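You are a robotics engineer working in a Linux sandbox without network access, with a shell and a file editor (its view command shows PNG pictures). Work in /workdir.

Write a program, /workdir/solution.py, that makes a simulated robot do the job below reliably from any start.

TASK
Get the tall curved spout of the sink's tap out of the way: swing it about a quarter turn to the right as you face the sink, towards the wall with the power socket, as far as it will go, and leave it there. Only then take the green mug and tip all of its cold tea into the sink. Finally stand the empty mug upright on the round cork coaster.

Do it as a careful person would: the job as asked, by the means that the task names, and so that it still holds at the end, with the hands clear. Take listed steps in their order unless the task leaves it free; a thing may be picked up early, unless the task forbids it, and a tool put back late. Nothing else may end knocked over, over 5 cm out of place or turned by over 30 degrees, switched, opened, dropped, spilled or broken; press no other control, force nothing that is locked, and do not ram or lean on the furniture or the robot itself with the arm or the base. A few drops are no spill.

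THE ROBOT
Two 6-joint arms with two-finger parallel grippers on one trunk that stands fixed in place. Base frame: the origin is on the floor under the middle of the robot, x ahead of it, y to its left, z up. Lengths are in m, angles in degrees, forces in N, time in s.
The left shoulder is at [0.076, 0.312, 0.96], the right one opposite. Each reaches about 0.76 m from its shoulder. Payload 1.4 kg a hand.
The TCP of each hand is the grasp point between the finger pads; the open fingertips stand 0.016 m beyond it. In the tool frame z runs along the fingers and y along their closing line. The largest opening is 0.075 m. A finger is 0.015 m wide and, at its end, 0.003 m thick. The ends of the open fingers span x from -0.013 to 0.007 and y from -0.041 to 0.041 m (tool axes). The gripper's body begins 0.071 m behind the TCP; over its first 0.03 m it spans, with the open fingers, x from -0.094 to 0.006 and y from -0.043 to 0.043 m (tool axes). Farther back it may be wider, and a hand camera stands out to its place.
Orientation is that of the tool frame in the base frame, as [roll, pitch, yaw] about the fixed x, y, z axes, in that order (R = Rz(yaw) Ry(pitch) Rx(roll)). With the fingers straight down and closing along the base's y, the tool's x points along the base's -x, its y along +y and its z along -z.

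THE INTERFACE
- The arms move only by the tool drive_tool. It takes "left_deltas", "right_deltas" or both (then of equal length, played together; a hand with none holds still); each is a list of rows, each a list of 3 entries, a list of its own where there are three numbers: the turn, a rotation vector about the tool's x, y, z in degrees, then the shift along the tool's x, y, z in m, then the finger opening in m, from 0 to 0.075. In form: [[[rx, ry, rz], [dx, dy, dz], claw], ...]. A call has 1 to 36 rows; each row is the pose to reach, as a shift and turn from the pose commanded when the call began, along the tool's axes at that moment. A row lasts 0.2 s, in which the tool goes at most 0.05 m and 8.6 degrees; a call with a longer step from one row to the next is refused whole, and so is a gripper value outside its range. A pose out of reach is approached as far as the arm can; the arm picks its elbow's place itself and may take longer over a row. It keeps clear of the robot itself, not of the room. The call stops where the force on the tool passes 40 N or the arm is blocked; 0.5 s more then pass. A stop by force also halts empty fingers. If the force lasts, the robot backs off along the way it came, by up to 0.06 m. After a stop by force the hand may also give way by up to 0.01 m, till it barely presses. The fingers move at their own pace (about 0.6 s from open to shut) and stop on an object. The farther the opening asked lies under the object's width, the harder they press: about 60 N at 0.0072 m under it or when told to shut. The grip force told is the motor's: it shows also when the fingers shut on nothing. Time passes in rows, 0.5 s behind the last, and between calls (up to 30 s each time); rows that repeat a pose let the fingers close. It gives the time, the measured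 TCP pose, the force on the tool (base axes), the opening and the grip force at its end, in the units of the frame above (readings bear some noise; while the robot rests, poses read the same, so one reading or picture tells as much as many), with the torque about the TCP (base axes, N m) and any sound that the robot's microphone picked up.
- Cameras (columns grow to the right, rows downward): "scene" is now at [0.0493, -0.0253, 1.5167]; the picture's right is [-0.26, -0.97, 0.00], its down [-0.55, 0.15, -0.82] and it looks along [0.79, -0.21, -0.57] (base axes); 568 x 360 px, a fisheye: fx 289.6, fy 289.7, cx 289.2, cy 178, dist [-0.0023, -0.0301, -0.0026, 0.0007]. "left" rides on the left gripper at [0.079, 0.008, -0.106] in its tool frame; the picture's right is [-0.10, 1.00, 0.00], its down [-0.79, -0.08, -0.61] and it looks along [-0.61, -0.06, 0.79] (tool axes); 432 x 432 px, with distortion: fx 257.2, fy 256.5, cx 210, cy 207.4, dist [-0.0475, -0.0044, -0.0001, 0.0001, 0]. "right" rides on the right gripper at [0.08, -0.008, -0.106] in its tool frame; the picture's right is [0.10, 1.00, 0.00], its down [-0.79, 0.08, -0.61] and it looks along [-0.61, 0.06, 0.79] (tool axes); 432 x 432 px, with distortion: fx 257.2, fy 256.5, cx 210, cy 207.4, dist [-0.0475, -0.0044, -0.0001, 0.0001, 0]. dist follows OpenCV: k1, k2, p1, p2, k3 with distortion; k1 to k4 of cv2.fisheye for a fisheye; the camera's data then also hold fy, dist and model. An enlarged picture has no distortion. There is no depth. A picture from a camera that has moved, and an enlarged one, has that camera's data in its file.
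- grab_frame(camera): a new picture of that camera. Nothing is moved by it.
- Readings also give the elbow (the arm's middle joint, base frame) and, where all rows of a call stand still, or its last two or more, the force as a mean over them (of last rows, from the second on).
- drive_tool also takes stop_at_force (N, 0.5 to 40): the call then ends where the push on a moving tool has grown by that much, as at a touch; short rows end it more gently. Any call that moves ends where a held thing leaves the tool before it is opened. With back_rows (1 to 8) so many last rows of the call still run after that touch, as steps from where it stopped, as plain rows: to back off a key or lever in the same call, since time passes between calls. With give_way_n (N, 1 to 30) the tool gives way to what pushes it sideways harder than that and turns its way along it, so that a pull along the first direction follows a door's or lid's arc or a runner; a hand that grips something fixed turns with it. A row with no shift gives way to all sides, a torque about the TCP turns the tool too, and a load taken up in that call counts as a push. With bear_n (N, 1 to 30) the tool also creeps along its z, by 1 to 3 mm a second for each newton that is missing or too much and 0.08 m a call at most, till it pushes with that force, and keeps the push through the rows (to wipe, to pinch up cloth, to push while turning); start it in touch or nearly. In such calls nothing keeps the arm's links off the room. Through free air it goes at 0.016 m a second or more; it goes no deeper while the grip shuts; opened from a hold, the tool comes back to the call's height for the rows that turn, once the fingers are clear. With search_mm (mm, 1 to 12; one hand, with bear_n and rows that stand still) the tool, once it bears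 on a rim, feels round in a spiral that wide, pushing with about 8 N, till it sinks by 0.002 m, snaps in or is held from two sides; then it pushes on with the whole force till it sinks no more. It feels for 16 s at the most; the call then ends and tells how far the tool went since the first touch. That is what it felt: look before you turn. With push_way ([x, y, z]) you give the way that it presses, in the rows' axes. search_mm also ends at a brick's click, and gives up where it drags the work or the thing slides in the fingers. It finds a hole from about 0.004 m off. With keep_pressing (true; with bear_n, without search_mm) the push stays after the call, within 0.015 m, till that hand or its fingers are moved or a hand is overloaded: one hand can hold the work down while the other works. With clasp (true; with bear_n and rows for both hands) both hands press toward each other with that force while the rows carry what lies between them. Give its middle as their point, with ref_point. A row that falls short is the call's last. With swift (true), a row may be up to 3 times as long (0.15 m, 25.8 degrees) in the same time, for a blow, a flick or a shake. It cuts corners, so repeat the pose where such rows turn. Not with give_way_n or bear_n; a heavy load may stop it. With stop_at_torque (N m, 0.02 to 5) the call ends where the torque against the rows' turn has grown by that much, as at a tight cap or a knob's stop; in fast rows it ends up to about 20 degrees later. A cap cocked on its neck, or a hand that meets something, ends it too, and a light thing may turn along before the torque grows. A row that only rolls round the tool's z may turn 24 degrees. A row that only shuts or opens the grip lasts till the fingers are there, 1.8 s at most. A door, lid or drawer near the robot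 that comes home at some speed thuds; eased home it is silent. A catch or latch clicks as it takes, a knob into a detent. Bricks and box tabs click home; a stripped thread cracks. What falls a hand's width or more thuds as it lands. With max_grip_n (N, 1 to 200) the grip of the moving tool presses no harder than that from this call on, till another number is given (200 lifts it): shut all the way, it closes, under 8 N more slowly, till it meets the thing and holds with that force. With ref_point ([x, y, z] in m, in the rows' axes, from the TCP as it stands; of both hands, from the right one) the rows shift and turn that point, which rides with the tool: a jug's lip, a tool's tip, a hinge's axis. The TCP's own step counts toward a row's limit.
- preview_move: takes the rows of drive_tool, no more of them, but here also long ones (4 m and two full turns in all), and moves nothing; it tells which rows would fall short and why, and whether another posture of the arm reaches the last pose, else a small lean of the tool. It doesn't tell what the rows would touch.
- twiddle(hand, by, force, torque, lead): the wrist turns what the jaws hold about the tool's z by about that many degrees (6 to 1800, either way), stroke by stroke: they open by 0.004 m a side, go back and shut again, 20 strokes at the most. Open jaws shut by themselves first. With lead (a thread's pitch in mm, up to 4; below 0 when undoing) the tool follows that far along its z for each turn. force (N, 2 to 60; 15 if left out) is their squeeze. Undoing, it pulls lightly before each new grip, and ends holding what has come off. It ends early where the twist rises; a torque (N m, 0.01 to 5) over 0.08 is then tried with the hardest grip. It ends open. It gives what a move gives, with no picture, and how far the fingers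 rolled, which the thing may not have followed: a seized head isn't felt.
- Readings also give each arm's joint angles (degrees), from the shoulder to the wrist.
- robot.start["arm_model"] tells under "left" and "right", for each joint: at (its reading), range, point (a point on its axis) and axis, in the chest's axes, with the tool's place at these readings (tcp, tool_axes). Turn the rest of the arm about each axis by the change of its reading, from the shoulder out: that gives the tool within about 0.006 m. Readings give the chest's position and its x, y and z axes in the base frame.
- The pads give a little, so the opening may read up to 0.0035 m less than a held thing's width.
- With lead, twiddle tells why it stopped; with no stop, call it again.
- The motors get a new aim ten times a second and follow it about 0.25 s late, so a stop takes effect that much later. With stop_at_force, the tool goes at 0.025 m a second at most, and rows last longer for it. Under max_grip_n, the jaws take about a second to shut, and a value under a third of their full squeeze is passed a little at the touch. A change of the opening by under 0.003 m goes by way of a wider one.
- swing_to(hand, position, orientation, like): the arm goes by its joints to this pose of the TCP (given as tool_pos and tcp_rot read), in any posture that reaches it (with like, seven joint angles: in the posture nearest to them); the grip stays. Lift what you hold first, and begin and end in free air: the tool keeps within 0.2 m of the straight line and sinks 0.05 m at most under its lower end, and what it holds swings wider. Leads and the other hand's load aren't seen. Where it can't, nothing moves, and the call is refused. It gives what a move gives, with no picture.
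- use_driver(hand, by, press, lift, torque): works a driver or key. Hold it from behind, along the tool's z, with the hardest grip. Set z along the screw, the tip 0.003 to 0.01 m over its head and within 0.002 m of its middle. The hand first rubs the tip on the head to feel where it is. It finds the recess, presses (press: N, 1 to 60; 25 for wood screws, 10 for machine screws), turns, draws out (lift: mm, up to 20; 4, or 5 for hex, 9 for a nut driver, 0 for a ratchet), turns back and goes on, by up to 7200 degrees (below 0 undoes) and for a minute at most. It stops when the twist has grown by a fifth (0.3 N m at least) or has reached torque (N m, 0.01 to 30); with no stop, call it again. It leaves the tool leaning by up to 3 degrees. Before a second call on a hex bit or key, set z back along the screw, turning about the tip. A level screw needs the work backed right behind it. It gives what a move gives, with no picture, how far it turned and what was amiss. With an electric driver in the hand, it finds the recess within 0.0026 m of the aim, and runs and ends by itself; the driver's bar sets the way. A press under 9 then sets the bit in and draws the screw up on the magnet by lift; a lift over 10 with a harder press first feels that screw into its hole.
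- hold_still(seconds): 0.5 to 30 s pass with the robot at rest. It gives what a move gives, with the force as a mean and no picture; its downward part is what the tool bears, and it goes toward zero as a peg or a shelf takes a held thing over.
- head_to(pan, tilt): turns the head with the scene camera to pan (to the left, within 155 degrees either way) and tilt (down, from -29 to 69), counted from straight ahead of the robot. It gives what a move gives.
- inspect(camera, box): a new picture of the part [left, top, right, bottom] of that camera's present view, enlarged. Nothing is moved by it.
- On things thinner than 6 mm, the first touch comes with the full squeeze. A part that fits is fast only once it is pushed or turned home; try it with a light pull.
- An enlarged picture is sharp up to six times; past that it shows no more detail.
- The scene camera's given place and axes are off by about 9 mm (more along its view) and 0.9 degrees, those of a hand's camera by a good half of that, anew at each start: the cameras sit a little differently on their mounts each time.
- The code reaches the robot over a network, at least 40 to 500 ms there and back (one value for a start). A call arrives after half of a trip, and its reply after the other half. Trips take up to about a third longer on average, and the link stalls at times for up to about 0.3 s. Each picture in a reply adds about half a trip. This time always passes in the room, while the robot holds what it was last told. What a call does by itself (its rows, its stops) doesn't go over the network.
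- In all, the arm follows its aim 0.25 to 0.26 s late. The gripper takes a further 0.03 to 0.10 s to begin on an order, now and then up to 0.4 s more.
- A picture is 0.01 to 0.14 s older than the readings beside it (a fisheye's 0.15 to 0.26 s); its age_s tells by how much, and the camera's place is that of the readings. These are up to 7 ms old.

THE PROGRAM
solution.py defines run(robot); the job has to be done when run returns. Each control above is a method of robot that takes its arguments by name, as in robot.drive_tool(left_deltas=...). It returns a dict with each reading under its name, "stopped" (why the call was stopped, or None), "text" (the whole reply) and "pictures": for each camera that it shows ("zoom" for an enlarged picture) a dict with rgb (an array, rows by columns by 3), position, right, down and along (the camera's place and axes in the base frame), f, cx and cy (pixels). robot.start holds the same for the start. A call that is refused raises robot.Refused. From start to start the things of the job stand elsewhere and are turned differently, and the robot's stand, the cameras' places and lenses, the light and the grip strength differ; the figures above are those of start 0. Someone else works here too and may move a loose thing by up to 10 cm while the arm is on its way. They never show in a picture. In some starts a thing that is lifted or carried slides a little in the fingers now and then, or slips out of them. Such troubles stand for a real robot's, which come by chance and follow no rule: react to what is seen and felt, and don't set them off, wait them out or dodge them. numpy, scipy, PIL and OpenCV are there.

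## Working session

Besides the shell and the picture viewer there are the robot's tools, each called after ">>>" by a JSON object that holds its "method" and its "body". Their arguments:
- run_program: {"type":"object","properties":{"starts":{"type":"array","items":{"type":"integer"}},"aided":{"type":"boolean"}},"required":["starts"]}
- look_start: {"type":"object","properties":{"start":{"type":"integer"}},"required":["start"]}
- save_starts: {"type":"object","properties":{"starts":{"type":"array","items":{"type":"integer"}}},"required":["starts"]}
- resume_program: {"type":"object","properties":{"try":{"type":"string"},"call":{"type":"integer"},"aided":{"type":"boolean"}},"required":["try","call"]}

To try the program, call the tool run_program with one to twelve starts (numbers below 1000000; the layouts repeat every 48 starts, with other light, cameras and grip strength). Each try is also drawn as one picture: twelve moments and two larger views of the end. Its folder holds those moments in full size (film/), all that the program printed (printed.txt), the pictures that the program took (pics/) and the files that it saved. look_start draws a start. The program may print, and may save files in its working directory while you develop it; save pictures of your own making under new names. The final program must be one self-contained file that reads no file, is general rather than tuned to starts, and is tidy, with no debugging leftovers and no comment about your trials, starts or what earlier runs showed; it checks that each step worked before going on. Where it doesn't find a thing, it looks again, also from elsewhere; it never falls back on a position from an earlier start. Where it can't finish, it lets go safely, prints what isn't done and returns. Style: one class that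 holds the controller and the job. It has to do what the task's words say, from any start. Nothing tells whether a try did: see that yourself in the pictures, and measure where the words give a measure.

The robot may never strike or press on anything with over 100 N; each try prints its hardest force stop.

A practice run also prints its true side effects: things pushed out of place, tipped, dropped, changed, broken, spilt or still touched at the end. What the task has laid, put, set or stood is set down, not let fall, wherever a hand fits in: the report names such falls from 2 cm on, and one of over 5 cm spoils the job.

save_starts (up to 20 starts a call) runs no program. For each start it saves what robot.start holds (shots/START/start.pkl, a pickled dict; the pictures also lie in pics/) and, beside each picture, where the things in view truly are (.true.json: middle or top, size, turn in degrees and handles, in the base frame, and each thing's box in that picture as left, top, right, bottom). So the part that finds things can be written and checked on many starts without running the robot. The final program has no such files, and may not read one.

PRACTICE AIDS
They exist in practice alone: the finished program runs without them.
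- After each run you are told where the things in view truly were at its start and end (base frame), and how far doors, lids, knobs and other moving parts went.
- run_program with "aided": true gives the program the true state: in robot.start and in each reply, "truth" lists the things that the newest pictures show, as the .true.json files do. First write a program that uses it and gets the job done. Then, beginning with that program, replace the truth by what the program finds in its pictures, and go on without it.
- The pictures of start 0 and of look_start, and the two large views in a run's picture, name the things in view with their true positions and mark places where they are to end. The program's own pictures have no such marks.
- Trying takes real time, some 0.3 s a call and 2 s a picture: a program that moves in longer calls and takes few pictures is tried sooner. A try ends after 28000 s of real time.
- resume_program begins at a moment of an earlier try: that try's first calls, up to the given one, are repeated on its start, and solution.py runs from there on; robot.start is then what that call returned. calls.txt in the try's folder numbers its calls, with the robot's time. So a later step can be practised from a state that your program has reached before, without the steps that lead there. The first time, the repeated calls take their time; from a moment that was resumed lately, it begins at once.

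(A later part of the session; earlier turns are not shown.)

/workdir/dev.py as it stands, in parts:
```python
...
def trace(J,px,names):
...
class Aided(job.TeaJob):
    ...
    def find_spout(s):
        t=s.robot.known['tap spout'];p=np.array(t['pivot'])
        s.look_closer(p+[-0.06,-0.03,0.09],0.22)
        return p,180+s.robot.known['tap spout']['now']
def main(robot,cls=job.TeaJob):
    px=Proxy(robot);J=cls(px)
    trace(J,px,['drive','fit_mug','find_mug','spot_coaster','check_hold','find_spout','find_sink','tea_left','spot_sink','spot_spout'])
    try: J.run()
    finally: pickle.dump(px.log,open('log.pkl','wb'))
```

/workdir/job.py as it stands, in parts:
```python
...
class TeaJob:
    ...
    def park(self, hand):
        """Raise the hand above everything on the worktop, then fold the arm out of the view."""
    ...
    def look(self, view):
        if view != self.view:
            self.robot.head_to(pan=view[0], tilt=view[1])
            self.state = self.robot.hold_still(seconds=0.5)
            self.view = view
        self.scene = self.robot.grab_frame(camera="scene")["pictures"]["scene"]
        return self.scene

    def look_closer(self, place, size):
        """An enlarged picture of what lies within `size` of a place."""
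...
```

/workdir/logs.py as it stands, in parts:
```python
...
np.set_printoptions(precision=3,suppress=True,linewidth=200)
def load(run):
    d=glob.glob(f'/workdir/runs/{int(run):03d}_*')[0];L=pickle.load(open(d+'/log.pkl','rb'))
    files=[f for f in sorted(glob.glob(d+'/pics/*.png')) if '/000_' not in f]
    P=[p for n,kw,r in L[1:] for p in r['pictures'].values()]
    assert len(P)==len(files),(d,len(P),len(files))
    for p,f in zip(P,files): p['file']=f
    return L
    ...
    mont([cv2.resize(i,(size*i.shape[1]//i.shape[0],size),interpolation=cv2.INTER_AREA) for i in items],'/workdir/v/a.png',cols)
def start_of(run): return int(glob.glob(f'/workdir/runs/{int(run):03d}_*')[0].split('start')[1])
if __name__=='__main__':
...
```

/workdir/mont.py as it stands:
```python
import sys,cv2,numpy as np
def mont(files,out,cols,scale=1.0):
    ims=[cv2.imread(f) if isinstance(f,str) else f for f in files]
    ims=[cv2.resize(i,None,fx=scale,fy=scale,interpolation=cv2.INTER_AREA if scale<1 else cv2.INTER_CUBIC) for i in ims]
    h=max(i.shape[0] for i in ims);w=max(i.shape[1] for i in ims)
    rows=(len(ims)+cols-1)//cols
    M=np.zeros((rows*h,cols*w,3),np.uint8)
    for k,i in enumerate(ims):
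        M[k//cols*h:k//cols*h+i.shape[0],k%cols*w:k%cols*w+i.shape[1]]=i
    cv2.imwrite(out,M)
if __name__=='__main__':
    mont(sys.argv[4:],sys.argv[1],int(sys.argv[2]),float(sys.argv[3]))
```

```bash
cd /workdir && python3 - <<'E'
import re
s=open('logs.py').read()
s=s.replace("""def load(run):
    d=glob.glob(f'/workdir/runs/{int(run):03d}_*')[0];""","""def folder(run):
    run=str(run);a=run.split(':')
    return glob.glob(f'/workdir/runs/{int(a[0]):03d}_start'+(a[1] if len(a)>1 else '*'))[0]
def load(run):
    d=folder(run);""")
s=s.replace("glob.glob(f'/workdir/runs/{int(run):03d}_*')[0].split","folder(run).split")
open('logs.py','w').write(s)
E
cat > tr.sh <<'E'
#!/bin/bash
sed -z 's/\n      err/ err/g' /workdir/runs/$(printf %03d $((10#$1)))_start${2:-*}/trace.txt | sed -E 's/ +/ /g; s/\[ /[/g; s/ \]/]/g'
E
./tr.sh 10; python3 logs.py 10 9 10 11 18 29 48 53 62; cat shots/0/pics/000_scene.true.json | python3 -c "
import json,sys
d=json.load(sys.stdin)
for t in (d['things'] if isinstance(d,dict) else d): print(t)"
```

```text
1 slide<park l t 3.0 [0.308 0.297 1.107] w 0.0753 q [1 -8 82 85 90 0] [0.497, 0.406, 0.957] 0 0.91 err [1. -1. -3.] 0.0
2 park l t 6.2 [0.251 0.525 1.159] w 0.0753 q [-50 -20 90 61 90 0] [0.497, 0.406, 0.957] 0 0.91 err [1. -1. -1.] 0.0
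3 park l t 7.1 [0.25 0.525 1.159] w 0.0753 q [-50 -20 90 61 90 0] [0.497, 0.406, 0.957] 0 0.91 
4 slide<park r t 10.2 [0.307 -0.301 1.107] w 0.0753 q [0 -8 82 85 90 0] [0.497, 0.406, 0.957] 0 0.91 err [1. -1. -3.] 0.0
5 park r t 13.3 [0.25 -0.525 1.16] w 0.0753 q [-50 -19 89 61 90 0] [0.497, 0.406, 0.957] 0 0.91 err [1. 1. -0.] 0.0
6 park r t 14.3 [0.25 -0.525 1.16] w 0.0753 q [-50 -20 89 61 90 0] [0.497, 0.406, 0.957] 0 0.91 
 10 find_sink None
 11 find_spout [0.928 -0.026 1.002] 150.0
12 push_spout<swing_spout l t 24.9 [0.788 0.128 1.137] w 0.0 q [14 64 37 -33 93 1] -30.0 err [-2. 3. -0.] 0.0
13 push_spout<swing_spout l t 29.6 [0.749 -0.005 1.139] w 0.0 q [24 68 30 -31 92 0] -2.8 err [2. 8. 6.] 0.0
14 slide<push_spout<swing_spout l t 31.6 [0.741 0.004 1.129] w 0.0 q [24 61 45 -38 92 1] -2.7 err [2. -3. -4.] 0.0
15 slide<push_spout<swing_spout l t 34.0 [0.612 0.071 1.131] w 0.0 q [23 26 106 -63 91 1] -2.7 err [3. -2. -7.] 0.0
16 park<push_spout<swing_spout l t 39.0 [0.252 0.528 1.157] w 0.0 q [-50 -20 90 60 90 0] -2.7 err [2. 2. -3.] 0.0
17 park<push_spout<swing_spout l t 39.9 [0.252 0.528 1.158] w 0.0 q [-50 -20 90 60 90 0] -2.7 
 18 find_spout [0.928 -0.026 1.002] 177.3
19 push_spout<swing_spout r t 47.7 [0.724 0.042 1.146] w 0.0002 q [27 64 36 -32 88 0] -2.7 err [-2. -2. 8.] 0.0
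20 push_spout<swing_spout r t 54.6 [0.803 -0.166 1.136] w 0.0002 q [10 69 28 -30 87 -1] 52.2 err [-5. 14. 9.] 0.0
21 push_spout<swing_spout r t 56.6 [0.805 -0.175 1.136] w 0.0002 q [9 69 28 -30 88 0] 55.2 err [-5. 19. 8.] 0.0
22 push_spout<swing_spout r t 58.6 [0.807 -0.183 1.134] w 0.0002 q [9 69 28 -30 90 2] 58.2 err [-5. 24. 7.] 0.0
23 push_spout<swing_spout r t 60.6 [0.808 -0.188 1.134] w 0.0002 q [9 70 27 -30 92 4] 60.0 err [-5. 33. 6.] 0.0
24 push_spout<swing_spout r t 62.6 [0.809 -0.189 1.134] w 0.0002 q [9 70 27 -31 92 6] 60.0 err [-6. 46. 7.] 0.0
25 slide<push_spout<swing_spout r t 65.1 [0.798 -0.182 1.117] w 0.0002 q [9 64 43 -39 93 6] 60.0 err [4. 1. -12.] 0.0
26 slide<push_spout<swing_spout r t 67.5 [0.65 -0.189 1.129] w 0.0002 q [12 27 105 -64 95 5] 60.0 err [4. -2. -7.] 0.0
27 park<push_spout<swing_spout r t 72.1 [0.251 -0.526 1.157] w 0.0002 q [-50 -20 90 60 90 0] 60.0 err [1. -0. -3.] 0.0
28 park<push_spout<swing_spout r t 73.0 [0.251 -0.527 1.157] w 0.0002 q [-50 -20 90 60 90 0] 60.0 
 29 find_spout [0.928 -0.026 1.002] 240.0
 31 spot_coaster [0.741 0.363 0.916]
 33 fit_mug [0.497 0.411 1.005] [0.027 0.004 1.] 1.192
 33 find_mug [0.497 0.411 1.005] -174.0
34 pick_mug l t 78.4 [0.456 0.429 1.065] w 0.0399 q [-16 -8 111 18 97 4] [0.497, 0.406, 0.957] 0 0.91 err [-1. 0. 4.] 0.0
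 35 fit_mug [0.497 0.411 1.005] [0.027 0.005 1.] 1.207
 36 fit_mug [0.509 0.413 0.998] [0.036 0.006 0.999] 0.642
37 slide<pick_mug l t 82.1 [0.498 0.444 1.011] w 0.0399 q [-16 3 112 7 97 4] [0.497, 0.406, 0.957] 0 0.91 err [-4. -2. -3.] 0.0
 38 fit_mug [0.499 0.413 1.012] [-0.037 -0.014 0.999] 1.292
39 slide<pick_mug l t 84.3 [0.497 0.446 1.006] w 0.0399 q [-16 3 114 5 97 4] [0.497, 0.406, 0.957] 0 0.91 err [2. -2. 0.] 0.0
 40 fit_mug [0.499 0.414 1.013] [-0.029 -0.018 0.999] 1.279
41 set_fingers<pick_mug l t 86.4 [0.497 0.446 1.006] w 0.0118 q [-16 3 114 4 96 4] [0.491, 0.411, 0.958] 0 0.91 err [3. -2. 1.] 0.0
 42 fit_mug [0.468 0.419 1.009] [-0.085 -0.004 0.996] 0.874
 held [-37.4 -12.1 2.8] [-4.5 1.5] None
43 slide<pick_mug l t 90.0 [0.496 0.448 1.049] w 0.009 q [-17 2 105 15 97 4] [0.493, 0.415, 0.995] 4 0.943 err [2. 0. -6.] 4.0
 44 fit_mug [0.458 0.424 1.045] [-0.332 -0.032 0.943] 0.648
 held [-45. -6.1 -3.7] [-18.6 6.7] None
45 pour l t 95.8 [0.674 0.142 1.068] w 0.008 q [18 48 36 37 106 8] [0.665, 0.121, 1.011] 12 0.95 err [0. 3. 9.] 4.0
 46 fit_mug [0.66 0.113 1.069] [-0.214 -0.052 0.975] 0.923
 held [-14. -29.2 2.6] [-10.6 -2.2] None
47 pour l t 101.4 [0.71 0.051 1.058] w 0.008 q [23 54 36 24 83 -70] [0.719, 0.079, 0.997] 55 0.919 err [-3. 2. 12.] 4.0
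49 pour l t 106.7 [0.676 0.035 1.077] w 0.0079 q [26 47 86 -53 87 -107] [0.725, 0.066, 1.044] 108 0.968 err [1. 1. -4.] 3.0
 51 fit_mug [0.674 0.048 1.049] [-0.872 -0.327 -0.363] 1.229
 held [-12.5 -27.8 5.] [-10.3 -1.2] None
52 pour l t 113.5 [0.708 0.047 1.04] w 0.0079 q [23 54 39 22 83 -70] [0.715, 0.073, 0.979] 55 0.9 err [-5. -1. -6.] 3.0
54 pour l t 117.7 [0.675 0.137 1.05] w 0.0079 q [18 49 36 37 106 8] [0.663, 0.113, 0.992] 11 0.933 err [1. -2. -8.] 3.0
 55 fit_mug [0.662 0.107 1.052] [-0.175 -0.066 0.982] 1.198
 held [-13.1 -30. 2.6] [-10. -2.6] None
56 set_down l t 122.2 [0.705 0.39 1.05] w 0.0079 q [-6 50 36 34 99 11] [0.706, 0.354, 0.994] 12 0.935 err [-2. -1. 3.] 3.0
 57 fit_mug [0.699 0.359 1.056] [-0.262 -0.025 0.965] 1.236
 held [-15.8 -27.9 3.8] [-12.8 -0.9] None
 59 spot_coaster [0.739 0.363 0.916]
60 set_down l t 126.6 [0.709 0.39 1.015] w 0.0079 q [-6 53 37 33 98 9] [0.707, 0.355, 0.961] 9 0.904 err [-2. -0. 13.] 3.0
61 set_down l t 129.3 [0.71 0.391 1.014] w 0.0079 q [-6 53 37 32 98 9] [0.708, 0.355, 0.961] 9 0.904 err [-1. 0. 11.] 0.0
63 set_fingers<set_down l t 131.4 [0.711 0.391 1.012] w 0.0301 q [-7 53 37 32 98 9] [0.705, 0.355, 0.959] 13 0.898 err [-1. 1. 9.] 0.0
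64 slide<set_down l t 134.0 [0.692 0.386 1.047] w 0.0301 q [-6 50 35 38 98 9] [0.705, 0.355, 0.959] 13 0.898 err [2. 2. -9.] 0.0
65 slide<set_down l t 136.2 [0.618 0.365 1.133] w 0.0301 q [-5 34 41 49 100 10] [0.705, 0.355, 0.959] 13 0.898 err [4. 2. -4.] 0.0
66 park<set_down l t 139.8 [0.252 0.528 1.164] w 0.0301 q [-50 -20 89 60 90 0] [0.705, 0.355, 0.959] 13 0.898 err [2. 2. 4.] 0.0
67 park<set_down l t 140.7 [0.251 0.527 1.161] w 0.0301 q [-50 -20 90 60 90 0] [0.705, 0.355, 0.959] 13 0.898 
 69 fit_mug [0.684 0.355 1.005] [-0.009 0.006 1.] 0.637
 69 find_mug [0.684 0.355 1.005] -177.0
{'name': 'tap spout', 'centre': [0.811, -0.137, 1.182], 'handles': [[0.713, -0.081, 1.146]], 'moves': 'turns', 'axis': [0.0, 0.0, 1.0], 'pivot': [0.878, -0.176, 1.002], 'now': -30.0, 'shut_open': [0.0, 60.0], 'box': [233, 87, 270, 161]}
{'name': 'mug', 'centre': [0.469, 0.153, 0.957], 'size': [0.116, 0.078, 0.095], 'yaw': 52.0, 'tilt': 0, 'foot_top_z': [0.91, 1.005], 'handles': [[0.502, 0.195, 0.965]], 'box': [144, 256, 193, 309]}
{'name': 'sink bowl', 'centre': [0.644, -0.176, 0.752], 'size': [0.468, 0.381, 0.316], 'yaw': -90.0, 'tilt': 0, 'foot_top_z': [0.594, 0.91], 'box': [202, 179, 377, 286]}
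{'name': 'coaster', 'top': [0.651, 0.224, 0.916], 'size': [0.08, 0.08], 'yaw': -98.0}
{'name': 'kitchen scale tare button', 'centre': [0.442, 0.525, 0.929], 'handles': [[0.442, 0.525, 0.931]], 'moves': 'slides', 'axis': [0.0, 0.0, -1.0], 'now': -0.0, 'shut_open': [0.0, 0.002], 'box': [49, 298, 56, 306]}
{'name': 'sponge', 'centre': [0.448, 0.38, 0.926], 'corners': [[0.414, 0.338, 0.927], [0.474, 0.333, 0.913], [0.482, 0.422, 0.913], [0.422, 0.427, 0.913]], 'top_z': 0.942, 'box': [68, 279, 116, 324]}
{'name': 'kitchen scale', 'centre': [0.528, 0.58, 0.919], 'size': [0.17, 0.22, 0.018], 'yaw': -90.0, 'tilt': 0, 'foot_top_z': [0.91, 0.928], 'box': [16, 238, 87, 326]}
{'name': 'tap lever', 'centre': [0.878, -0.235, 0.982], 'handles': [[0.878, -0.241, 1.048]], 'moves': 'turns', 'axis': [0.0, -1.0, 0.0], 'pivot': [0.878, -0.222, 0.962], 'now': -0.0, 'shut_open': [0.0, 40.0], 'box': [278, 136, 287, 170]}
{'name': 'tumbler', 'centre': [0.628, 0.333, 0.956], 'size': [0.08, 0.078, 0.092], 'yaw': -90.0, 'tilt': 0, 'foot_top_z': [0.91, 1.002], 'box': [91, 219, 128, 264]}
{'name': 'top service counter drawer', 'centre': [0.575, 0.493, 0.779], 'handles': [[0.33, 0.493, 0.796]], 'moves': 'slides', 'axis': [-1.0, 0.0, 0.0], 'now': 0.0, 'shut_open': [0.0, 0.475], 'box': [18, 298, 178, 402]}
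{'name': 'mug', 'centre': [0.488, -0.74, 0.957], 'size': [0.116, 0.078, 0.095], 'yaw': -120.0, 'tilt': 0, 'foot_top_z': [0.91, 1.005], 'handles': [[0.461, -0.786, 0.965]], 'box': [443, 187, 480, 226]}
```

View /workdir/v/a.png

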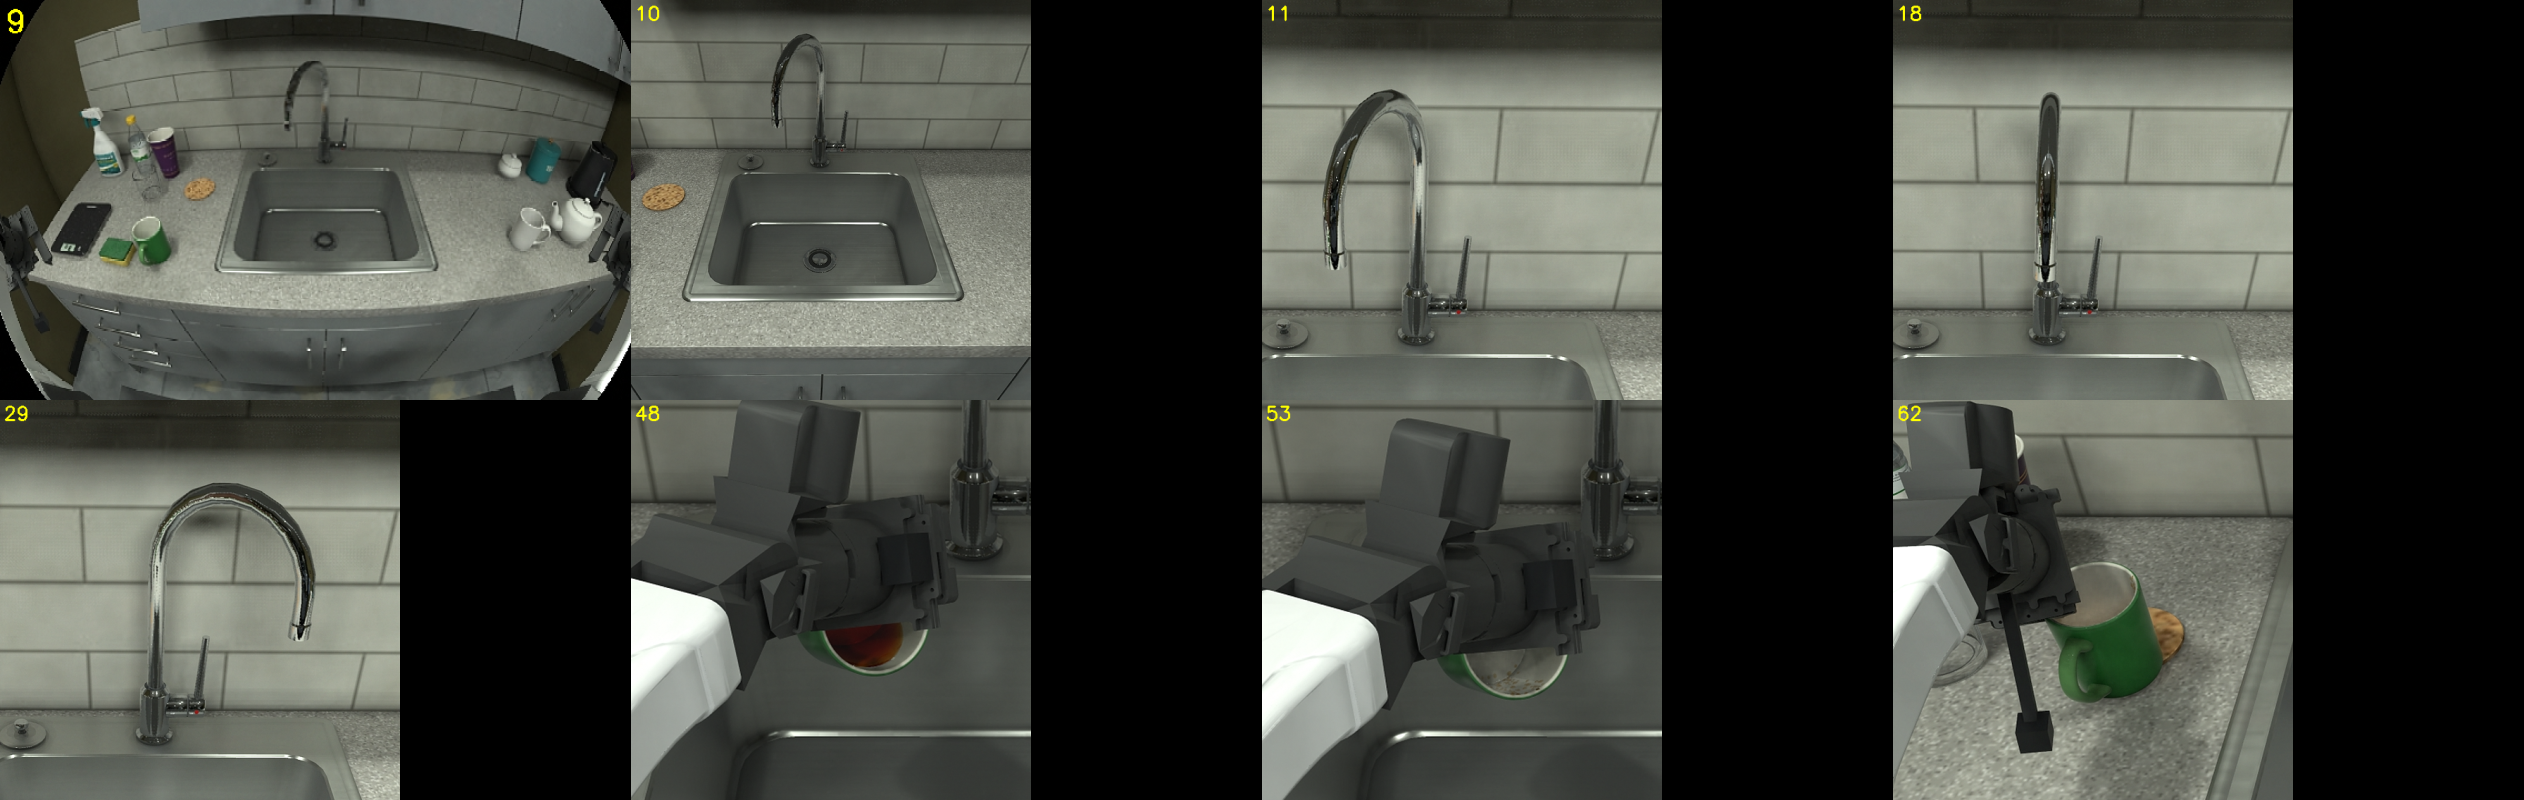

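```bash
cd /workdir && cat > survey.py <<'E'
import dev,job,numpy as np
class Survey(dev.Aided):
    def run(s):
        for h in s.arms: s.park(h)
        s.look((0,40))
        s.robot.inspect(camera='scene',box=[56,0,512,360])
        s.find_spout()
        s.look_closer(np.array(s.robot.known['mug']['centre']),0.11)
        s.look_closer(np.array(s.robot.known['coaster']['top']),0.13)
E
cat > solution.py <<'E'
import sys; sys.path.insert(0,'/workdir')
import dev,survey
def run(robot): dev.main(robot,survey.Survey)
E
python3 - <<'E'
import json,numpy as np,pickle,cv2
print(cv2.__version__,hasattr(cv2,'createLineSegmentDetector'))
S=pickle.load(open('shots/0/start.pkl','rb'));print(S['arm_model']['left']['range'])
for n in range(32):
    d=json.load(open(f'shots/{n}/pics/000_scene.true.json'));T=d['things'] if isinstance(d,dict) else d
    g=lambda k:[t for t in T if t['name']==k and t.get('centre',[0,0])[1]>-0.45]
    s=g('sink bowl')[0];c=g('coaster');t=g('tumbler');m=g('mug')
    sc=np.array(s['centre'][:2])
    print(n,sc,s['size'][:2],s['yaw'],'coaster',(np.array(c[0]['top'][:2])-sc).round(3) if c else None,'tumb',(np.array(t[0]['centre'][:2])-sc).round(3) if t else None,'mug',(np.array(m[0]['centre'][:2])-sc).round(3) if m else None,m[0]['yaw'] if m else '')
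E
```

```text
4.12.0 True
[[-148.0, 173.0], [-88.0, 118.0], [0.0, 0.0], [2.0, 175.0], [-88.0, 88.0], [2.0, 178.0], [-118.0, 118.0]]
0 [ 0.644 -0.176] [0.468, 0.381] -90.0 coaster [0.007 0.4  ] tumb [-0.016  0.509] mug [-0.175  0.329] 52.0
1 [ 0.644 -0.176] [0.468, 0.381] -90.0 coaster [-0.002  0.36 ] tumb [-0.016  0.501] mug [-0.251  0.354] 63.0
2 [ 0.644 -0.176] [0.468, 0.381] -90.0 coaster [-0.036  0.432] tumb [0.015 0.546] mug [-0.193  0.36 ] 166.0
3 [ 0.644 -0.076] [0.468, 0.381] -90.0 coaster [-0.048  0.331] tumb [-0.016  0.6  ] mug [-0.229  0.382] 111.0
4 [ 0.644 -0.076] [0.468, 0.381] -90.0 coaster [-0.142  0.438] tumb [-0.016  0.519] mug [-0.27   0.299] -119.0
5 [ 0.644 -0.176] [0.468, 0.381] -90.0 coaster [0.068 0.329] tumb [0.015 0.546] mug [-0.216  0.396] 56.0
6 [ 0.644 -0.276] [0.468, 0.381] -90.0 coaster [0.046 0.343] tumb None mug [-0.23   0.343] 87.0
7 [ 0.644 -0.126] [0.468, 0.381] -90.0 coaster [0.007 0.354] tumb [-0.016  0.614] mug [-0.25   0.333] -32.0
8 [ 0.644 -0.176] [0.468, 0.381] -90.0 coaster [0.004 0.33 ] tumb [-0.047  0.546] mug [-0.255  0.384] -46.0
9 [ 0.695 -0.226] [0.468, 0.381] -90.0 coaster [-0.042  0.338] tumb [0.026 0.546] mug [-0.232  0.411] 130.0
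10 [ 0.644 -0.176] [0.468, 0.381] -90.0 coaster [0.032 0.357] tumb [-0.016  0.501] mug [-0.246  0.412] 91.0
11 [ 0.644 -0.076] [0.468, 0.381] -90.0 coaster [-0.078  0.365] tumb [-0.016  0.616] mug [-0.264  0.394] -159.0
12 [ 0.695 -0.026] [0.468, 0.381] -90.0 coaster [0.018 0.323] tumb None mug [-0.219  0.427] -162.0
13 [ 0.644 -0.176] [0.468, 0.381] -90.0 coaster [0.043 0.375] tumb [-0.016  0.6  ] mug [-0.246  0.423] 1.0
14 [ 0.644 -0.076] [0.468, 0.381] -90.0 coaster [0.101 0.368] tumb None mug [-0.232  0.382] -132.0
15 [ 0.644 -0.176] [0.468, 0.381] -90.0 coaster [-0.011  0.383] tumb None mug [-0.181  0.308] 0.0
16 [ 0.695 -0.026] [0.468, 0.381] -90.0 coaster [-0.017  0.426] tumb None mug [-0.184  0.384] 66.0
17 [ 0.644 -0.176] [0.468, 0.381] -90.0 coaster [-0.001  0.372] tumb [-0.016  0.586] mug [-0.247  0.408] 155.0
18 [ 0.644 -0.176] [0.468, 0.381] -90.0 coaster [0.021 0.38 ] tumb [-0.016  0.58 ] mug [-0.227  0.372] 54.0
19 [ 0.644 -0.176] [0.468, 0.381] -90.0 coaster [-0.095  0.412] tumb [-0.016  0.57 ] mug [-0.257  0.408] 87.0
20 [ 0.695 -0.026] [0.468, 0.381] -90.0 coaster [0.079 0.386] tumb None mug [-0.198  0.432] -177.0
21 [ 0.644 -0.176] [0.468, 0.381] -90.0 coaster [-0.047  0.355] tumb [-0.016  0.584] mug [-0.258  0.366] -39.0
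22 [ 0.644 -0.076] [0.468, 0.381] -90.0 coaster [0.032 0.383] tumb None mug [-0.226  0.319] -97.0
23 [ 0.644 -0.076] [0.468, 0.381] -90.0 coaster [-0.002  0.411] tumb [-0.047  0.546] mug [-0.272  0.379] 71.0
24 [ 0.644 -0.126] [0.468, 0.381] -90.0 coaster [-0.114  0.34 ] tumb [-0.047  0.546] mug [-0.262  0.37 ] -3.0
25 [ 0.644 -0.176] [0.468, 0.381] -90.0 coaster [-0.017  0.336] tumb [-0.016  0.507] mug [-0.24  0.4 ] -40.0
26 [ 0.644 -0.076] [0.468, 0.381] -90.0 coaster [0.088 0.332] tumb [0.021 0.546] mug [-0.201  0.358] -65.0
27 [ 0.644 -0.176] [0.468, 0.381] -90.0 coaster [-0.033  0.37 ] tumb [-0.016  0.61 ] mug [-0.246  0.351] 60.0
28 [ 0.644 -0.076] [0.468, 0.381] -90.0 coaster [0.022 0.375] tumb [0.007 0.546] mug [-0.137  0.364] -22.0
29 [ 0.644 -0.076] [0.468, 0.381] -90.0 coaster [-0.117  0.4  ] tumb [-0.016  0.521] mug [-0.259  0.338] 36.0
30 [ 0.644 -0.176] [0.468, 0.381] -90.0 coaster [0.004 0.367] tumb [0.02  0.546] mug [-0.201  0.381] -23.0
31 [0.644 0.024] [0.468, 0.381] -90.0 coaster [0.045 0.361] tumb [-0.016  0.504] mug [-0.193  0.33 ] 59.0
```

>>> {"method": "run_program", "body": {"starts": [22,31,9,12,20,6,13,25,1,5,14,26], "aided": true}}

```text
start 22: the program ran to its end; ended at 19 s after 13 calls; force stops 0; side effects: counter sink tap spout was not taken as far as it goes; picture: runs/013_start22/film.png
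truly, at the start (base frame, m): tap spout middle [0.811, -0.037, 1.182], turned to -30.0 degrees (shut 0.0, open 60.0); mug middle [0.418, 0.243, 0.957], turned -97.0 degrees; sink bowl middle [0.644, -0.076, 0.752], turned -90.0 degrees; coaster top [0.676, 0.307, 0.916], turned 77.0 degrees; sponge middle [0.448, 0.48, 0.926]; kitchen scale middle [0.528, 0.68, 0.919], turned -90.0 degrees; tap lever middle [0.878, -0.135, 0.982], turned to -0.0 degrees (shut 0.0, open 40.0); top service counter drawer middle [0.575, 0.593, 0.779], slid to 0.0 (shut 0.0, open 0.475); mug middle [0.488, -0.64, 0.957], turned -120.0 degrees
truly, at the end (base frame, m): tap spout middle [0.811, -0.037, 1.182], turned to -30.0 degrees (shut 0.0, open 60.0); mug middle [0.418, 0.243, 0.957], turned -97.0 degrees; sink bowl middle [0.644, -0.076, 0.752], turned -90.0 degrees; coaster top [0.676, 0.307, 0.916], turned 77.0 degrees; sponge middle [0.448, 0.48, 0.926]; mug middle [0.488, -0.64, 0.957], turned -120.0 degrees; kitchen scale middle [0.528, 0.68, 0.919], turned -90.0 degrees; teapot lid middle [0.507, -0.844, 1.039], turned -100.0 degrees; teapot middle [0.508, -0.84, 0.969], turned -100.0 degrees
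truly, parts that move: tap spout turns from 0 (shut) to 60 (open) degrees: -30 at the start, -30 to -30 on the way, -30 at the end; tap lever turns from 0 (shut) to 40 (open) degrees: -0 at the start, -0 to -0 on the way, -0 at the end; top service counter drawer slides from 0 (shut) to 475 (open) mm: 0 at the start, 0 to 0 on the way, 0 at the end; kitchen scale tare button slides from 0 (shut) to 2 (open) mm: -0 at the start, -0 to -0 on the way, -0 at the end

start 31: the program ran to its end; ended at 15 s after 13 calls; force stops 0; side effects: counter sink tap spout was not taken as far as it goes; picture: runs/013_start31/film.png
truly, at the start (base frame, m): tap spout middle [0.811, 0.063, 1.182], turned to -30.0 degrees (shut 0.0, open 60.0); mug middle [0.451, 0.354, 0.957], turned 59.0 degrees; sink bowl middle [0.644, 0.024, 0.752], turned -90.0 degrees; coaster top [0.689, 0.385, 0.916], turned -71.0 degrees; mug middle [0.488, -0.54, 0.957], turned -120.0 degrees; sponge middle [0.448, 0.58, 0.926]; teapot middle [0.508, -0.74, 0.969], turned -100.0 degrees; teapot lid middle [0.507, -0.744, 1.039], turned -100.0 degrees; tumbler middle [0.628, 0.528, 0.956], turned -90.0 degrees; coaster middle [0.689, 0.385, 0.913], turned -71.0 degrees
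truly, at the end (base frame, m): tap spout middle [0.811, 0.063, 1.182], turned to -30.0 degrees (shut 0.0, open 60.0); mug middle [0.451, 0.354, 0.957], turned 59.0 degrees; sink bowl middle [0.644, 0.024, 0.752], turned -90.0 degrees; coaster top [0.689, 0.385, 0.916], turned -71.0 degrees; sponge middle [0.448, 0.58, 0.926]; mug middle [0.488, -0.54, 0.957], turned -120.0 degrees; kitchen scale tare button middle [0.442, 0.725, 0.929], slid to -0.0 (shut 0.0, open 0.002); teapot lid middle [0.507, -0.744, 1.039], turned -100.0 degrees; teapot middle [0.508, -0.74, 0.969], turned -100.0 degrees; tumbler middle [0.628, 0.528, 0.956], turned -90.0 degrees; kitchen scale middle [0.528, 0.78, 0.919], turned -90.0 degrees
truly, parts that move: tap spout turns from 0 (shut) to 60 (open) degrees: -30 at the start, -30 to -30 on the way, -30 at the end; kitchen scale tare button slides from 0 (shut) to 2 (open) mm: -0 at the start, -0 to -0 on the way, -0 at the end

start 9: the program ran to its end; ended at 17 s after 13 calls; force stops 0; side effects: counter sink tap spout was not taken as far as it goes; picture: runs/013_start9/film.png
truly, at the start (base frame, m): tap spout middle [0.861, -0.187, 1.182], turned to -30.0 degrees (shut 0.0, open 60.0); mug middle [0.463, 0.185, 0.957], turned 130.0 degrees; sink bowl middle [0.695, -0.226, 0.752], turned -90.0 degrees; coaster top [0.653, 0.112, 0.916], turned 83.0 degrees; sponge middle [0.498, 0.33, 0.926]; kitchen scale tare button middle [0.492, 0.475, 0.929], slid to -0.0 (shut 0.0, open 0.002); kitchen scale middle [0.578, 0.53, 0.919], turned -90.0 degrees; top service counter drawer middle [0.625, 0.443, 0.779], slid to 0.0 (shut 0.0, open 0.475); coaster middle [0.653, 0.112, 0.913], turned 83.0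 degrees; tumbler middle [0.721, 0.32, 0.956], turned -90.0 degrees; second service counter drawer middle [0.625, 0.443, 0.635], slid to 0.0 (shut 0.0, open 0.475)
truly, at the end (base frame, m): tap spout middle [0.861, -0.187, 1.182], turned to -30.0 degrees (shut 0.0, open 60.0); mug middle [0.463, 0.185, 0.957], turned 130.0 degrees; sink bowl middle [0.695, -0.226, 0.752], turned -90.0 degrees; coaster top [0.653, 0.112, 0.916], turned 83.0 degrees; kitchen scale tare button middle [0.492, 0.475, 0.929], slid to -0.0 (shut 0.0, open 0.002); sponge middle [0.498, 0.33, 0.926]; kitchen scale middle [0.578, 0.53, 0.919], turned -90.0 degrees; mug middle [0.538, -0.79, 0.957], turned -120.0 degrees
truly, parts that move: tap spout turns from 0 (shut) to 60 (open) degrees: -30 at the start, -30 to -30 on the way, -30 at the end; kitchen scale tare button slides from 0 (shut) to 2 (open) mm: -0 at the start, -0 to -0 on the way, -0 at the end; top service counter drawer slides from 0 (shut) to 475 (open) mm: 0 at the start, 0 to 0 on the way, 0 at the end; second service counter drawer slides from 0 (shut) to 475 (open) mm: 0 at the start, 0 to 0 on the way, 0 at the end

start 12: the program ran to its end; ended at 17 s after 13 calls; force stops 0; side effects: counter sink tap spout was not taken as far as it goes; picture: runs/013_start12/film.png
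truly, at the start (base frame, m): tap spout middle [0.861, 0.013, 1.182], turned to -30.0 degrees (shut 0.0, open 60.0); mug middle [0.476, 0.401, 0.957], turned -162.0 degrees; sink bowl middle [0.695, -0.026, 0.752], turned -90.0 degrees; coaster top [0.713, 0.297, 0.916], turned -147.0 degrees; sponge middle [0.498, 0.53, 0.926]; mug middle [0.538, -0.59, 0.957], turned -120.0 degrees; coaster middle [0.713, 0.297, 0.913], turned -147.0 degrees
truly, at the end (base frame, m): tap spout middle [0.861, 0.013, 1.182], turned to -30.0 degrees (shut 0.0, open 60.0); mug middle [0.476, 0.401, 0.957], turned -162.0 degrees; sink bowl middle [0.695, -0.026, 0.752], turned -90.0 degrees; coaster top [0.713, 0.297, 0.916], turned -147.0 degrees; sponge middle [0.498, 0.53, 0.926]; mug middle [0.538, -0.59, 0.957], turned -120.0 degrees; teapot lid middle [0.557, -0.794, 1.039], turned -100.0 degrees; teapot middle [0.558, -0.79, 0.969], turned -100.0 degrees
truly, parts that move: tap spout turns from 0 (shut) to 60 (open) degrees: -30 at the start, -30 to -30 on the way, -30 at the end; kitchen scale tare button slides from 0 (shut) to 2 (open) mm: -0 at the start, -0 to -0 on the way, -0 at the end

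start 20: the program ran to its end; ended at 19 s after 13 calls; force stops 0; side effects: counter sink tap spout was not taken as far as it goes; picture: runs/013_start20/film.png
truly, at the start (base frame, m): tap spout middle [0.861, 0.013, 1.182], turned to -30.0 degrees (shut 0.0, open 60.0); mug middle [0.497, 0.406, 0.957], turned -177.0 degrees; sink bowl middle [0.695, -0.026, 0.752], turned -90.0 degrees; coaster top [0.774, 0.36, 0.916], turned 91.0 degrees; sponge middle [0.498, 0.53, 0.926]; mug middle [0.538, -0.59, 0.957], turned -120.0 degrees; kitchen scale tare button middle [0.492, 0.675, 0.929], slid to -0.0 (shut 0.0, open 0.002)
truly, at the end (base frame, m): tap spout middle [0.861, 0.013, 1.182], turned to -30.0 degrees (shut 0.0, open 60.0); mug middle [0.497, 0.406, 0.957], turned -177.0 degrees; sink bowl middle [0.695, -0.026, 0.752], turned -90.0 degrees; coaster top [0.774, 0.36, 0.916], turned 91.0 degrees; sponge middle [0.498, 0.53, 0.926]; mug middle [0.538, -0.59, 0.957], turned -120.0 degrees; teapot lid middle [0.557, -0.794, 1.039], turned -100.0 degrees; kitchen scale middle [0.578, 0.73, 0.919], turned -90.0 degrees; teapot middle [0.558, -0.79, 0.969], turned -100.0 degrees
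truly, parts that move: tap spout turns from 0 (shut) to 60 (open) degrees: -30 at the start, -30 to -30 on the way, -30 at the end; kitchen scale tare button slides from 0 (shut) to 2 (open) mm: -0 at the start, -0 to -0 on the way, -0 at the end

start 6: the program ran to its end; ended at 21 s after 13 calls; force stops 0; side effects: counter sink tap spout was not taken as far as it goes; picture: runs/013_start6/film.png
truly, at the start (base frame, m): tap spout middle [0.811, -0.237, 1.182], turned to -30.0 degrees (shut 0.0, open 60.0); mug middle [0.414, 0.067, 0.957], turned 87.0 degrees; sink bowl middle [0.644, -0.276, 0.752], turned -90.0 degrees; coaster top [0.69, 0.067, 0.916], turned 68.0 degrees; kitchen scale tare button middle [0.442, 0.425, 0.929], slid to -0.0 (shut 0.0, open 0.002); sponge middle [0.448, 0.28, 0.926]; kitchen scale middle [0.528, 0.48, 0.919], turned -90.0 degrees; tap lever middle [0.878, -0.335, 0.982], turned to -0.0 degrees (shut 0.0, open 40.0); coaster middle [0.69, 0.067, 0.913], turned 68.0 degrees; top service counter drawer middle [0.575, 0.393, 0.779], slid to 0.0 (shut 0.0, open 0.475); sink stopper middle [0.872, -0.086, 0.926], turned -90.0 degrees
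truly, at the end (base frame, m): tap spout middle [0.811, -0.237, 1.182], turned to -30.0 degrees (shut 0.0, open 60.0); mug middle [0.414, 0.067, 0.957], turned 87.0 degrees; sink bowl middle [0.644, -0.276, 0.752], turned -90.0 degrees; coaster top [0.69, 0.067, 0.916], turned 68.0 degrees; kitchen scale tare button middle [0.442, 0.425, 0.929], slid to -0.0 (shut 0.0, open 0.002); kitchen scale middle [0.528, 0.48, 0.919], turned -90.0 degrees; sponge middle [0.448, 0.28, 0.926]; mug middle [0.488, -0.84, 0.957], turned -120.0 degrees
truly, parts that move: tap spout turns from 0 (shut) to 60 (open) degrees: -30 at the start, -30 to -30 on the way, -30 at the end; kitchen scale tare button slides from 0 (shut) to 2 (open) mm: -0 at the start, -0 to -0 on the way, -0 at the end; tap lever turns from 0 (shut) to 40 (open) degrees: -0 at the start, -0 to -0 on the way, -0 at the end; top service counter drawer slides from 0 (shut) to 475 (open) mm: 0 at the start, 0 to 0 on the way, 0 at the end

start 13: the program ran to its end; ended at 22 s after 13 calls; force stops 0; side effects: counter sink tap spout was not taken as far as it goes; picture: runs/013_start13/film.png
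truly, at the start (base frame, m): tap spout middle [0.811, -0.137, 1.182], turned to -30.0 degrees (shut 0.0, open 60.0); mug middle [0.398, 0.247, 0.957], turned 1.0 degrees; sink bowl middle [0.644, -0.176, 0.752], turned -90.0 degrees; coaster top [0.687, 0.199, 0.916], turned -73.0 degrees; kitchen scale tare button middle [0.442, 0.525, 0.929], slid to -0.0 (shut 0.0, open 0.002); sponge middle [0.448, 0.38, 0.926]; kitchen scale middle [0.528, 0.58, 0.919], turned -90.0 degrees; tap lever middle [0.878, -0.235, 0.982], turned to -0.0 degrees (shut 0.0, open 40.0); tumbler middle [0.628, 0.424, 0.956], turned -90.0 degrees; top service counter drawer middle [0.575, 0.493, 0.779], slid to 0.0 (shut 0.0, open 0.475); mug middle [0.488, -0.74, 0.957], turned -120.0 degrees
truly, at the end (base frame, m): tap spout middle [0.811, -0.137, 1.182], turned to -30.0 degrees (shut 0.0, open 60.0); mug middle [0.398, 0.247, 0.957], turned 1.0 degrees; sink bowl middle [0.644, -0.176, 0.752], turned -90.0 degrees; coaster top [0.687, 0.199, 0.916], turned -73.0 degrees; kitchen scale tare button middle [0.442, 0.525, 0.929], slid to -0.0 (shut 0.0, open 0.002); sponge middle [0.448, 0.38, 0.926]; mug middle [0.488, -0.74, 0.957], turned -120.0 degrees; kitchen scale middle [0.528, 0.58, 0.919], turned -90.0 degrees
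truly, parts that move: tap spout turns from 0 (shut) to 60 (open) degrees: -30 at the start, -30 to -30 on the way, -30 at the end; kitchen scale tare button slides from 0 (shut) to 2 (open) mm: -0 at the start, -0 to -0 on the way, -0 at the end; tap lever turns from 0 (shut) to 40 (open) degrees: -0 at the start, -0 to -0 on the way, -0 at the end; top service counter drawer slides from 0 (shut) to 475 (open) mm: 0 at the start, 0 to 0 on the way, 0 at the end

start 25: the program ran to its end; ended at 19 s after 13 calls; force stops 0; side effects: counter sink tap spout was not taken as far as it goes; picture: runs/013_start25/film.png
truly, at the start (base frame, m): tap spout middle [0.811, -0.137, 1.182], turned to -30.0 degrees (shut 0.0, open 60.0); mug middle [0.404, 0.224, 0.957], turned -40.0 degrees; sink bowl middle [0.644, -0.176, 0.752], turned -90.0 degrees; coaster top [0.627, 0.16, 0.916], turned -79.0 degrees; kitchen scale tare button middle [0.442, 0.525, 0.929], slid to -0.0 (shut 0.0, open 0.002); sponge middle [0.448, 0.38, 0.926]; kitchen scale middle [0.528, 0.58, 0.919], turned -90.0 degrees; tap lever middle [0.878, -0.235, 0.982], turned to -0.0 degrees (shut 0.0, open 40.0); top service counter drawer middle [0.575, 0.493, 0.779], slid to 0.0 (shut 0.0, open 0.475); tumbler middle [0.628, 0.331, 0.956], turned -90.0 degrees; mug middle [0.488, -0.74, 0.957], turned -120.0 degrees
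truly, at the end (base frame, m): tap spout middle [0.811, -0.137, 1.182], turned to -30.0 degrees (shut 0.0, open 60.0); mug middle [0.404, 0.224, 0.957], turned -40.0 degrees; sink bowl middle [0.644, -0.176, 0.752], turned -90.0 degrees; coaster top [0.627, 0.16, 0.916], turned -79.0 degrees; kitchen scale tare button middle [0.442, 0.525, 0.929], slid to -0.0 (shut 0.0, open 0.002); sponge middle [0.448, 0.38, 0.926]; kitchen scale middle [0.528, 0.58, 0.919], turned -90.0 degrees; mug middle [0.488, -0.74, 0.957], turned -120.0 degrees
truly, parts that move: tap spout turns from 0 (shut) to 60 (open) degrees: -30 at the start, -30 to -30 on the way, -30 at the end; kitchen scale tare button slides from 0 (shut) to 2 (open) mm: -0 at the start, -0 to -0 on the way, -0 at the end; tap lever turns from 0 (shut) to 40 (open) degrees: -0 at the start, -0 to -0 on the way, -0 at the end; top service counter drawer slides from 0 (shut) to 475 (open) mm: 0 at the start, 0 to 0 on the way, 0 at the end

start 1: the program ran to its end; ended at 16 s after 13 calls; force stops 0; side effects: counter sink tap spout was not taken as far as it goes; picture: runs/013_start1/film.png
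truly, at the start (base frame, m): tap spout middle [0.811, -0.137, 1.182], turned to -30.0 degrees (shut 0.0, open 60.0); mug middle [0.393, 0.178, 0.957], turned 63.0 degrees; sink bowl middle [0.644, -0.176, 0.752], turned -90.0 degrees; coaster top [0.642, 0.184, 0.916], turned 119.0 degrees; kitchen scale tare button middle [0.442, 0.525, 0.929], slid to -0.0 (shut 0.0, open 0.002); sponge middle [0.448, 0.38, 0.926]; kitchen scale middle [0.528, 0.58, 0.919], turned -90.0 degrees; tap lever middle [0.878, -0.235, 0.982], turned to -0.0 degrees (shut 0.0, open 40.0); top service counter drawer middle [0.575, 0.493, 0.779], slid to 0.0 (shut 0.0, open 0.475); tumbler middle [0.628, 0.325, 0.956], turned -90.0 degrees; mug middle [0.488, -0.74, 0.957], turned -120.0 degrees
truly, at the end (base frame, m): tap spout middle [0.811, -0.137, 1.182], turned to -30.0 degrees (shut 0.0, open 60.0); mug middle [0.393, 0.178, 0.957], turned 63.0 degrees; sink bowl middle [0.644, -0.176, 0.752], turned -90.0 degrees; coaster top [0.642, 0.184, 0.916], turned 119.0 degrees; kitchen scale tare button middle [0.442, 0.525, 0.929], slid to -0.0 (shut 0.0, open 0.002); sponge middle [0.448, 0.38, 0.926]; mug middle [0.488, -0.74, 0.957], turned -120.0 degrees; kitchen scale middle [0.528, 0.58, 0.919], turned -90.0 degrees
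truly, parts that move: tap spout turns from 0 (shut) to 60 (open) degrees: -30 at the start, -30 to -30 on the way, -30 at the end; kitchen scale tare button slides from 0 (shut) to 2 (open) mm: -0 at the start, -0 to -0 on the way, -0 at the end; tap lever turns from 0 (shut) to 40 (open) degrees: -0 at the start, -0 to -0 on the way, -0 at the end; top service counter drawer slides from 0 (shut) to 475 (open) mm: 0 at the start, 0 to 0 on the way, 0 at the end

start 5: the program ran to its end; ended at 15 s after 13 calls; force stops 0; side effects: counter sink tap spout was not taken as far as it goes; picture: runs/013_start5/film.png
truly, at the start (base frame, m): tap spout middle [0.811, -0.137, 1.182], turned to -30.0 degrees (shut 0.0, open 60.0); mug middle [0.428, 0.22, 0.957], turned 56.0 degrees; sink bowl middle [0.644, -0.176, 0.752], turned -90.0 degrees; coaster top [0.712, 0.153, 0.916], turned 119.0 degrees; kitchen scale tare button middle [0.442, 0.525, 0.929], slid to -0.0 (shut 0.0, open 0.002); sponge middle [0.448, 0.38, 0.926]; kitchen scale middle [0.528, 0.58, 0.919], turned -90.0 degrees; tap lever middle [0.878, -0.235, 0.982], turned to -0.0 degrees (shut 0.0, open 40.0); top service counter drawer middle [0.575, 0.493, 0.779], slid to 0.0 (shut 0.0, open 0.475); mug middle [0.488, -0.74, 0.957], turned -120.0 degrees; tumbler middle [0.659, 0.37, 0.956], turned -90.0 degrees
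truly, at the end (base frame, m): tap spout middle [0.811, -0.137, 1.182], turned to -30.0 degrees (shut 0.0, open 60.0); mug middle [0.428, 0.22, 0.957], turned 56.0 degrees; sink bowl middle [0.644, -0.176, 0.752], turned -90.0 degrees; coaster top [0.712, 0.153, 0.916], turned 119.0 degrees; kitchen scale tare button middle [0.442, 0.525, 0.929], slid to -0.0 (shut 0.0, open 0.002); sponge middle [0.448, 0.38, 0.926]; mug middle [0.488, -0.74, 0.957], turned -120.0 degrees; kitchen scale middle [0.528, 0.58, 0.919], turned -90.0 degrees
truly, parts that move: tap spout turns from 0 (shut) to 60 (open) degrees: -30 at the start, -30 to -30 on the way, -30 at the end; kitchen scale tare button slides from 0 (shut) to 2 (open) mm: -0 at the start, -0 to -0 on the way, -0 at the end; tap lever turns from 0 (shut) to 40 (open) degrees: -0 at the start, -0 to -0 on the way, -0 at the end; top service counter drawer slides from 0 (shut) to 475 (open) mm: 0 at the start, 0 to 0 on the way, 0 at the end

start 14: the program ran to its end; ended at 16 s after 13 calls; force stops 0; side effects: counter sink tap spout was not taken as far as it goes; picture: runs/013_start14/film.png
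truly, at the start (base frame, m): tap spout middle [0.811, -0.037, 1.182], turned to -30.0 degrees (shut 0.0, open 60.0); mug middle [0.412, 0.306, 0.957], turned -132.0 degrees; sink bowl middle [0.644, -0.076, 0.752], turned -90.0 degrees; coaster top [0.745, 0.292, 0.916], turned -36.0 degrees; sponge middle [0.448, 0.48, 0.926]; kitchen scale middle [0.528, 0.68, 0.919], turned -90.0 degrees; tap lever middle [0.878, -0.135, 0.982], turned to -0.0 degrees (shut 0.0, open 40.0); mug middle [0.488, -0.64, 0.957], turned -120.0 degrees; top service counter drawer middle [0.575, 0.593, 0.779], slid to 0.0 (shut 0.0, open 0.475)
truly, at the end (base frame, m): tap spout middle [0.811, -0.037, 1.182], turned to -30.0 degrees (shut 0.0, open 60.0); mug middle [0.412, 0.306, 0.957], turned -132.0 degrees; sink bowl middle [0.644, -0.076, 0.752], turned -90.0 degrees; coaster top [0.745, 0.292, 0.916], turned -36.0 degrees; sponge middle [0.448, 0.48, 0.926]; mug middle [0.488, -0.64, 0.957], turned -120.0 degrees; kitchen scale middle [0.528, 0.68, 0.919], turned -90.0 degrees; teapot lid middle [0.507, -0.844, 1.039], turned -100.0 degrees; teapot middle [0.508, -0.84, 0.969], turned -100.0 degrees
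truly, parts that move: tap spout turns from 0 (shut) to 60 (open) degrees: -30 at the start, -30 to -30 on the way, -30 at the end; tap lever turns from 0 (shut) to 40 (open) degrees: -0 at the start, -0 to -0 on the way, -0 at the end; top service counter drawer slides from 0 (shut) to 475 (open) mm: 0 at the start, 0 to 0 on the way, 0 at the end; kitchen scale tare button slides from 0 (shut) to 2 (open) mm: -0 at the start, -0 to -0 on the way, -0 at the end

start 26: the program ran to its end; ended at 18 s after 13 calls; force stops 0; side effects: counter sink tap spout was not taken as far as it goes; picture: runs/013_start26/film.png
truly, at the start (base frame, m): tap spout middle [0.811, -0.037, 1.182], turned to -30.0 degrees (shut 0.0, open 60.0); mug middle [0.443, 0.282, 0.957], turned -65.0 degrees; sink bowl middle [0.644, -0.076, 0.752], turned -90.0 degrees; coaster top [0.732, 0.256, 0.916], turned -124.0 degrees; sponge middle [0.448, 0.48, 0.926]; kitchen scale middle [0.528, 0.68, 0.919], turned -90.0 degrees; tap lever middle [0.878, -0.135, 0.982], turned to -0.0 degrees (shut 0.0, open 40.0); mug middle [0.488, -0.64, 0.957], turned -120.0 degrees; tumbler middle [0.665, 0.47, 0.956], turned -90.0 degrees; top service counter drawer middle [0.575, 0.593, 0.779], slid to 0.0 (shut 0.0, open 0.475)
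truly, at the end (base frame, m): tap spout middle [0.811, -0.037, 1.182], turned to -30.0 degrees (shut 0.0, open 60.0); mug middle [0.443, 0.282, 0.957], turned -65.0 degrees; sink bowl middle [0.644, -0.076, 0.752], turned -90.0 degrees; coaster top [0.732, 0.256, 0.916], turned -124.0 degrees; sponge middle [0.448, 0.48, 0.926]; mug middle [0.488, -0.64, 0.957], turned -120.0 degrees; kitchen scale middle [0.528, 0.68, 0.919], turned -90.0 degrees; teapot lid middle [0.507, -0.844, 1.039], turned -100.0 degrees; teapot middle [0.508, -0.84, 0.969], turned -100.0 degrees
truly, parts that move: tap spout turns from 0 (shut) to 60 (open) degrees: -30 at the start, -30 to -30 on the way, -30 at the end; tap lever turns from 0 (shut) to 40 (open) degrees: -0 at the start, -0 to -0 on the way, -0 at the end; top service counter drawer slides from 0 (shut) to 475 (open) mm: 0 at the start, 0 to 0 on the way, 0 at the end; kitchen scale tare button slides from 0 (shut) to 2 (open) mm: -0 at the start, -0 to -0 on the way, -0 at the end
```

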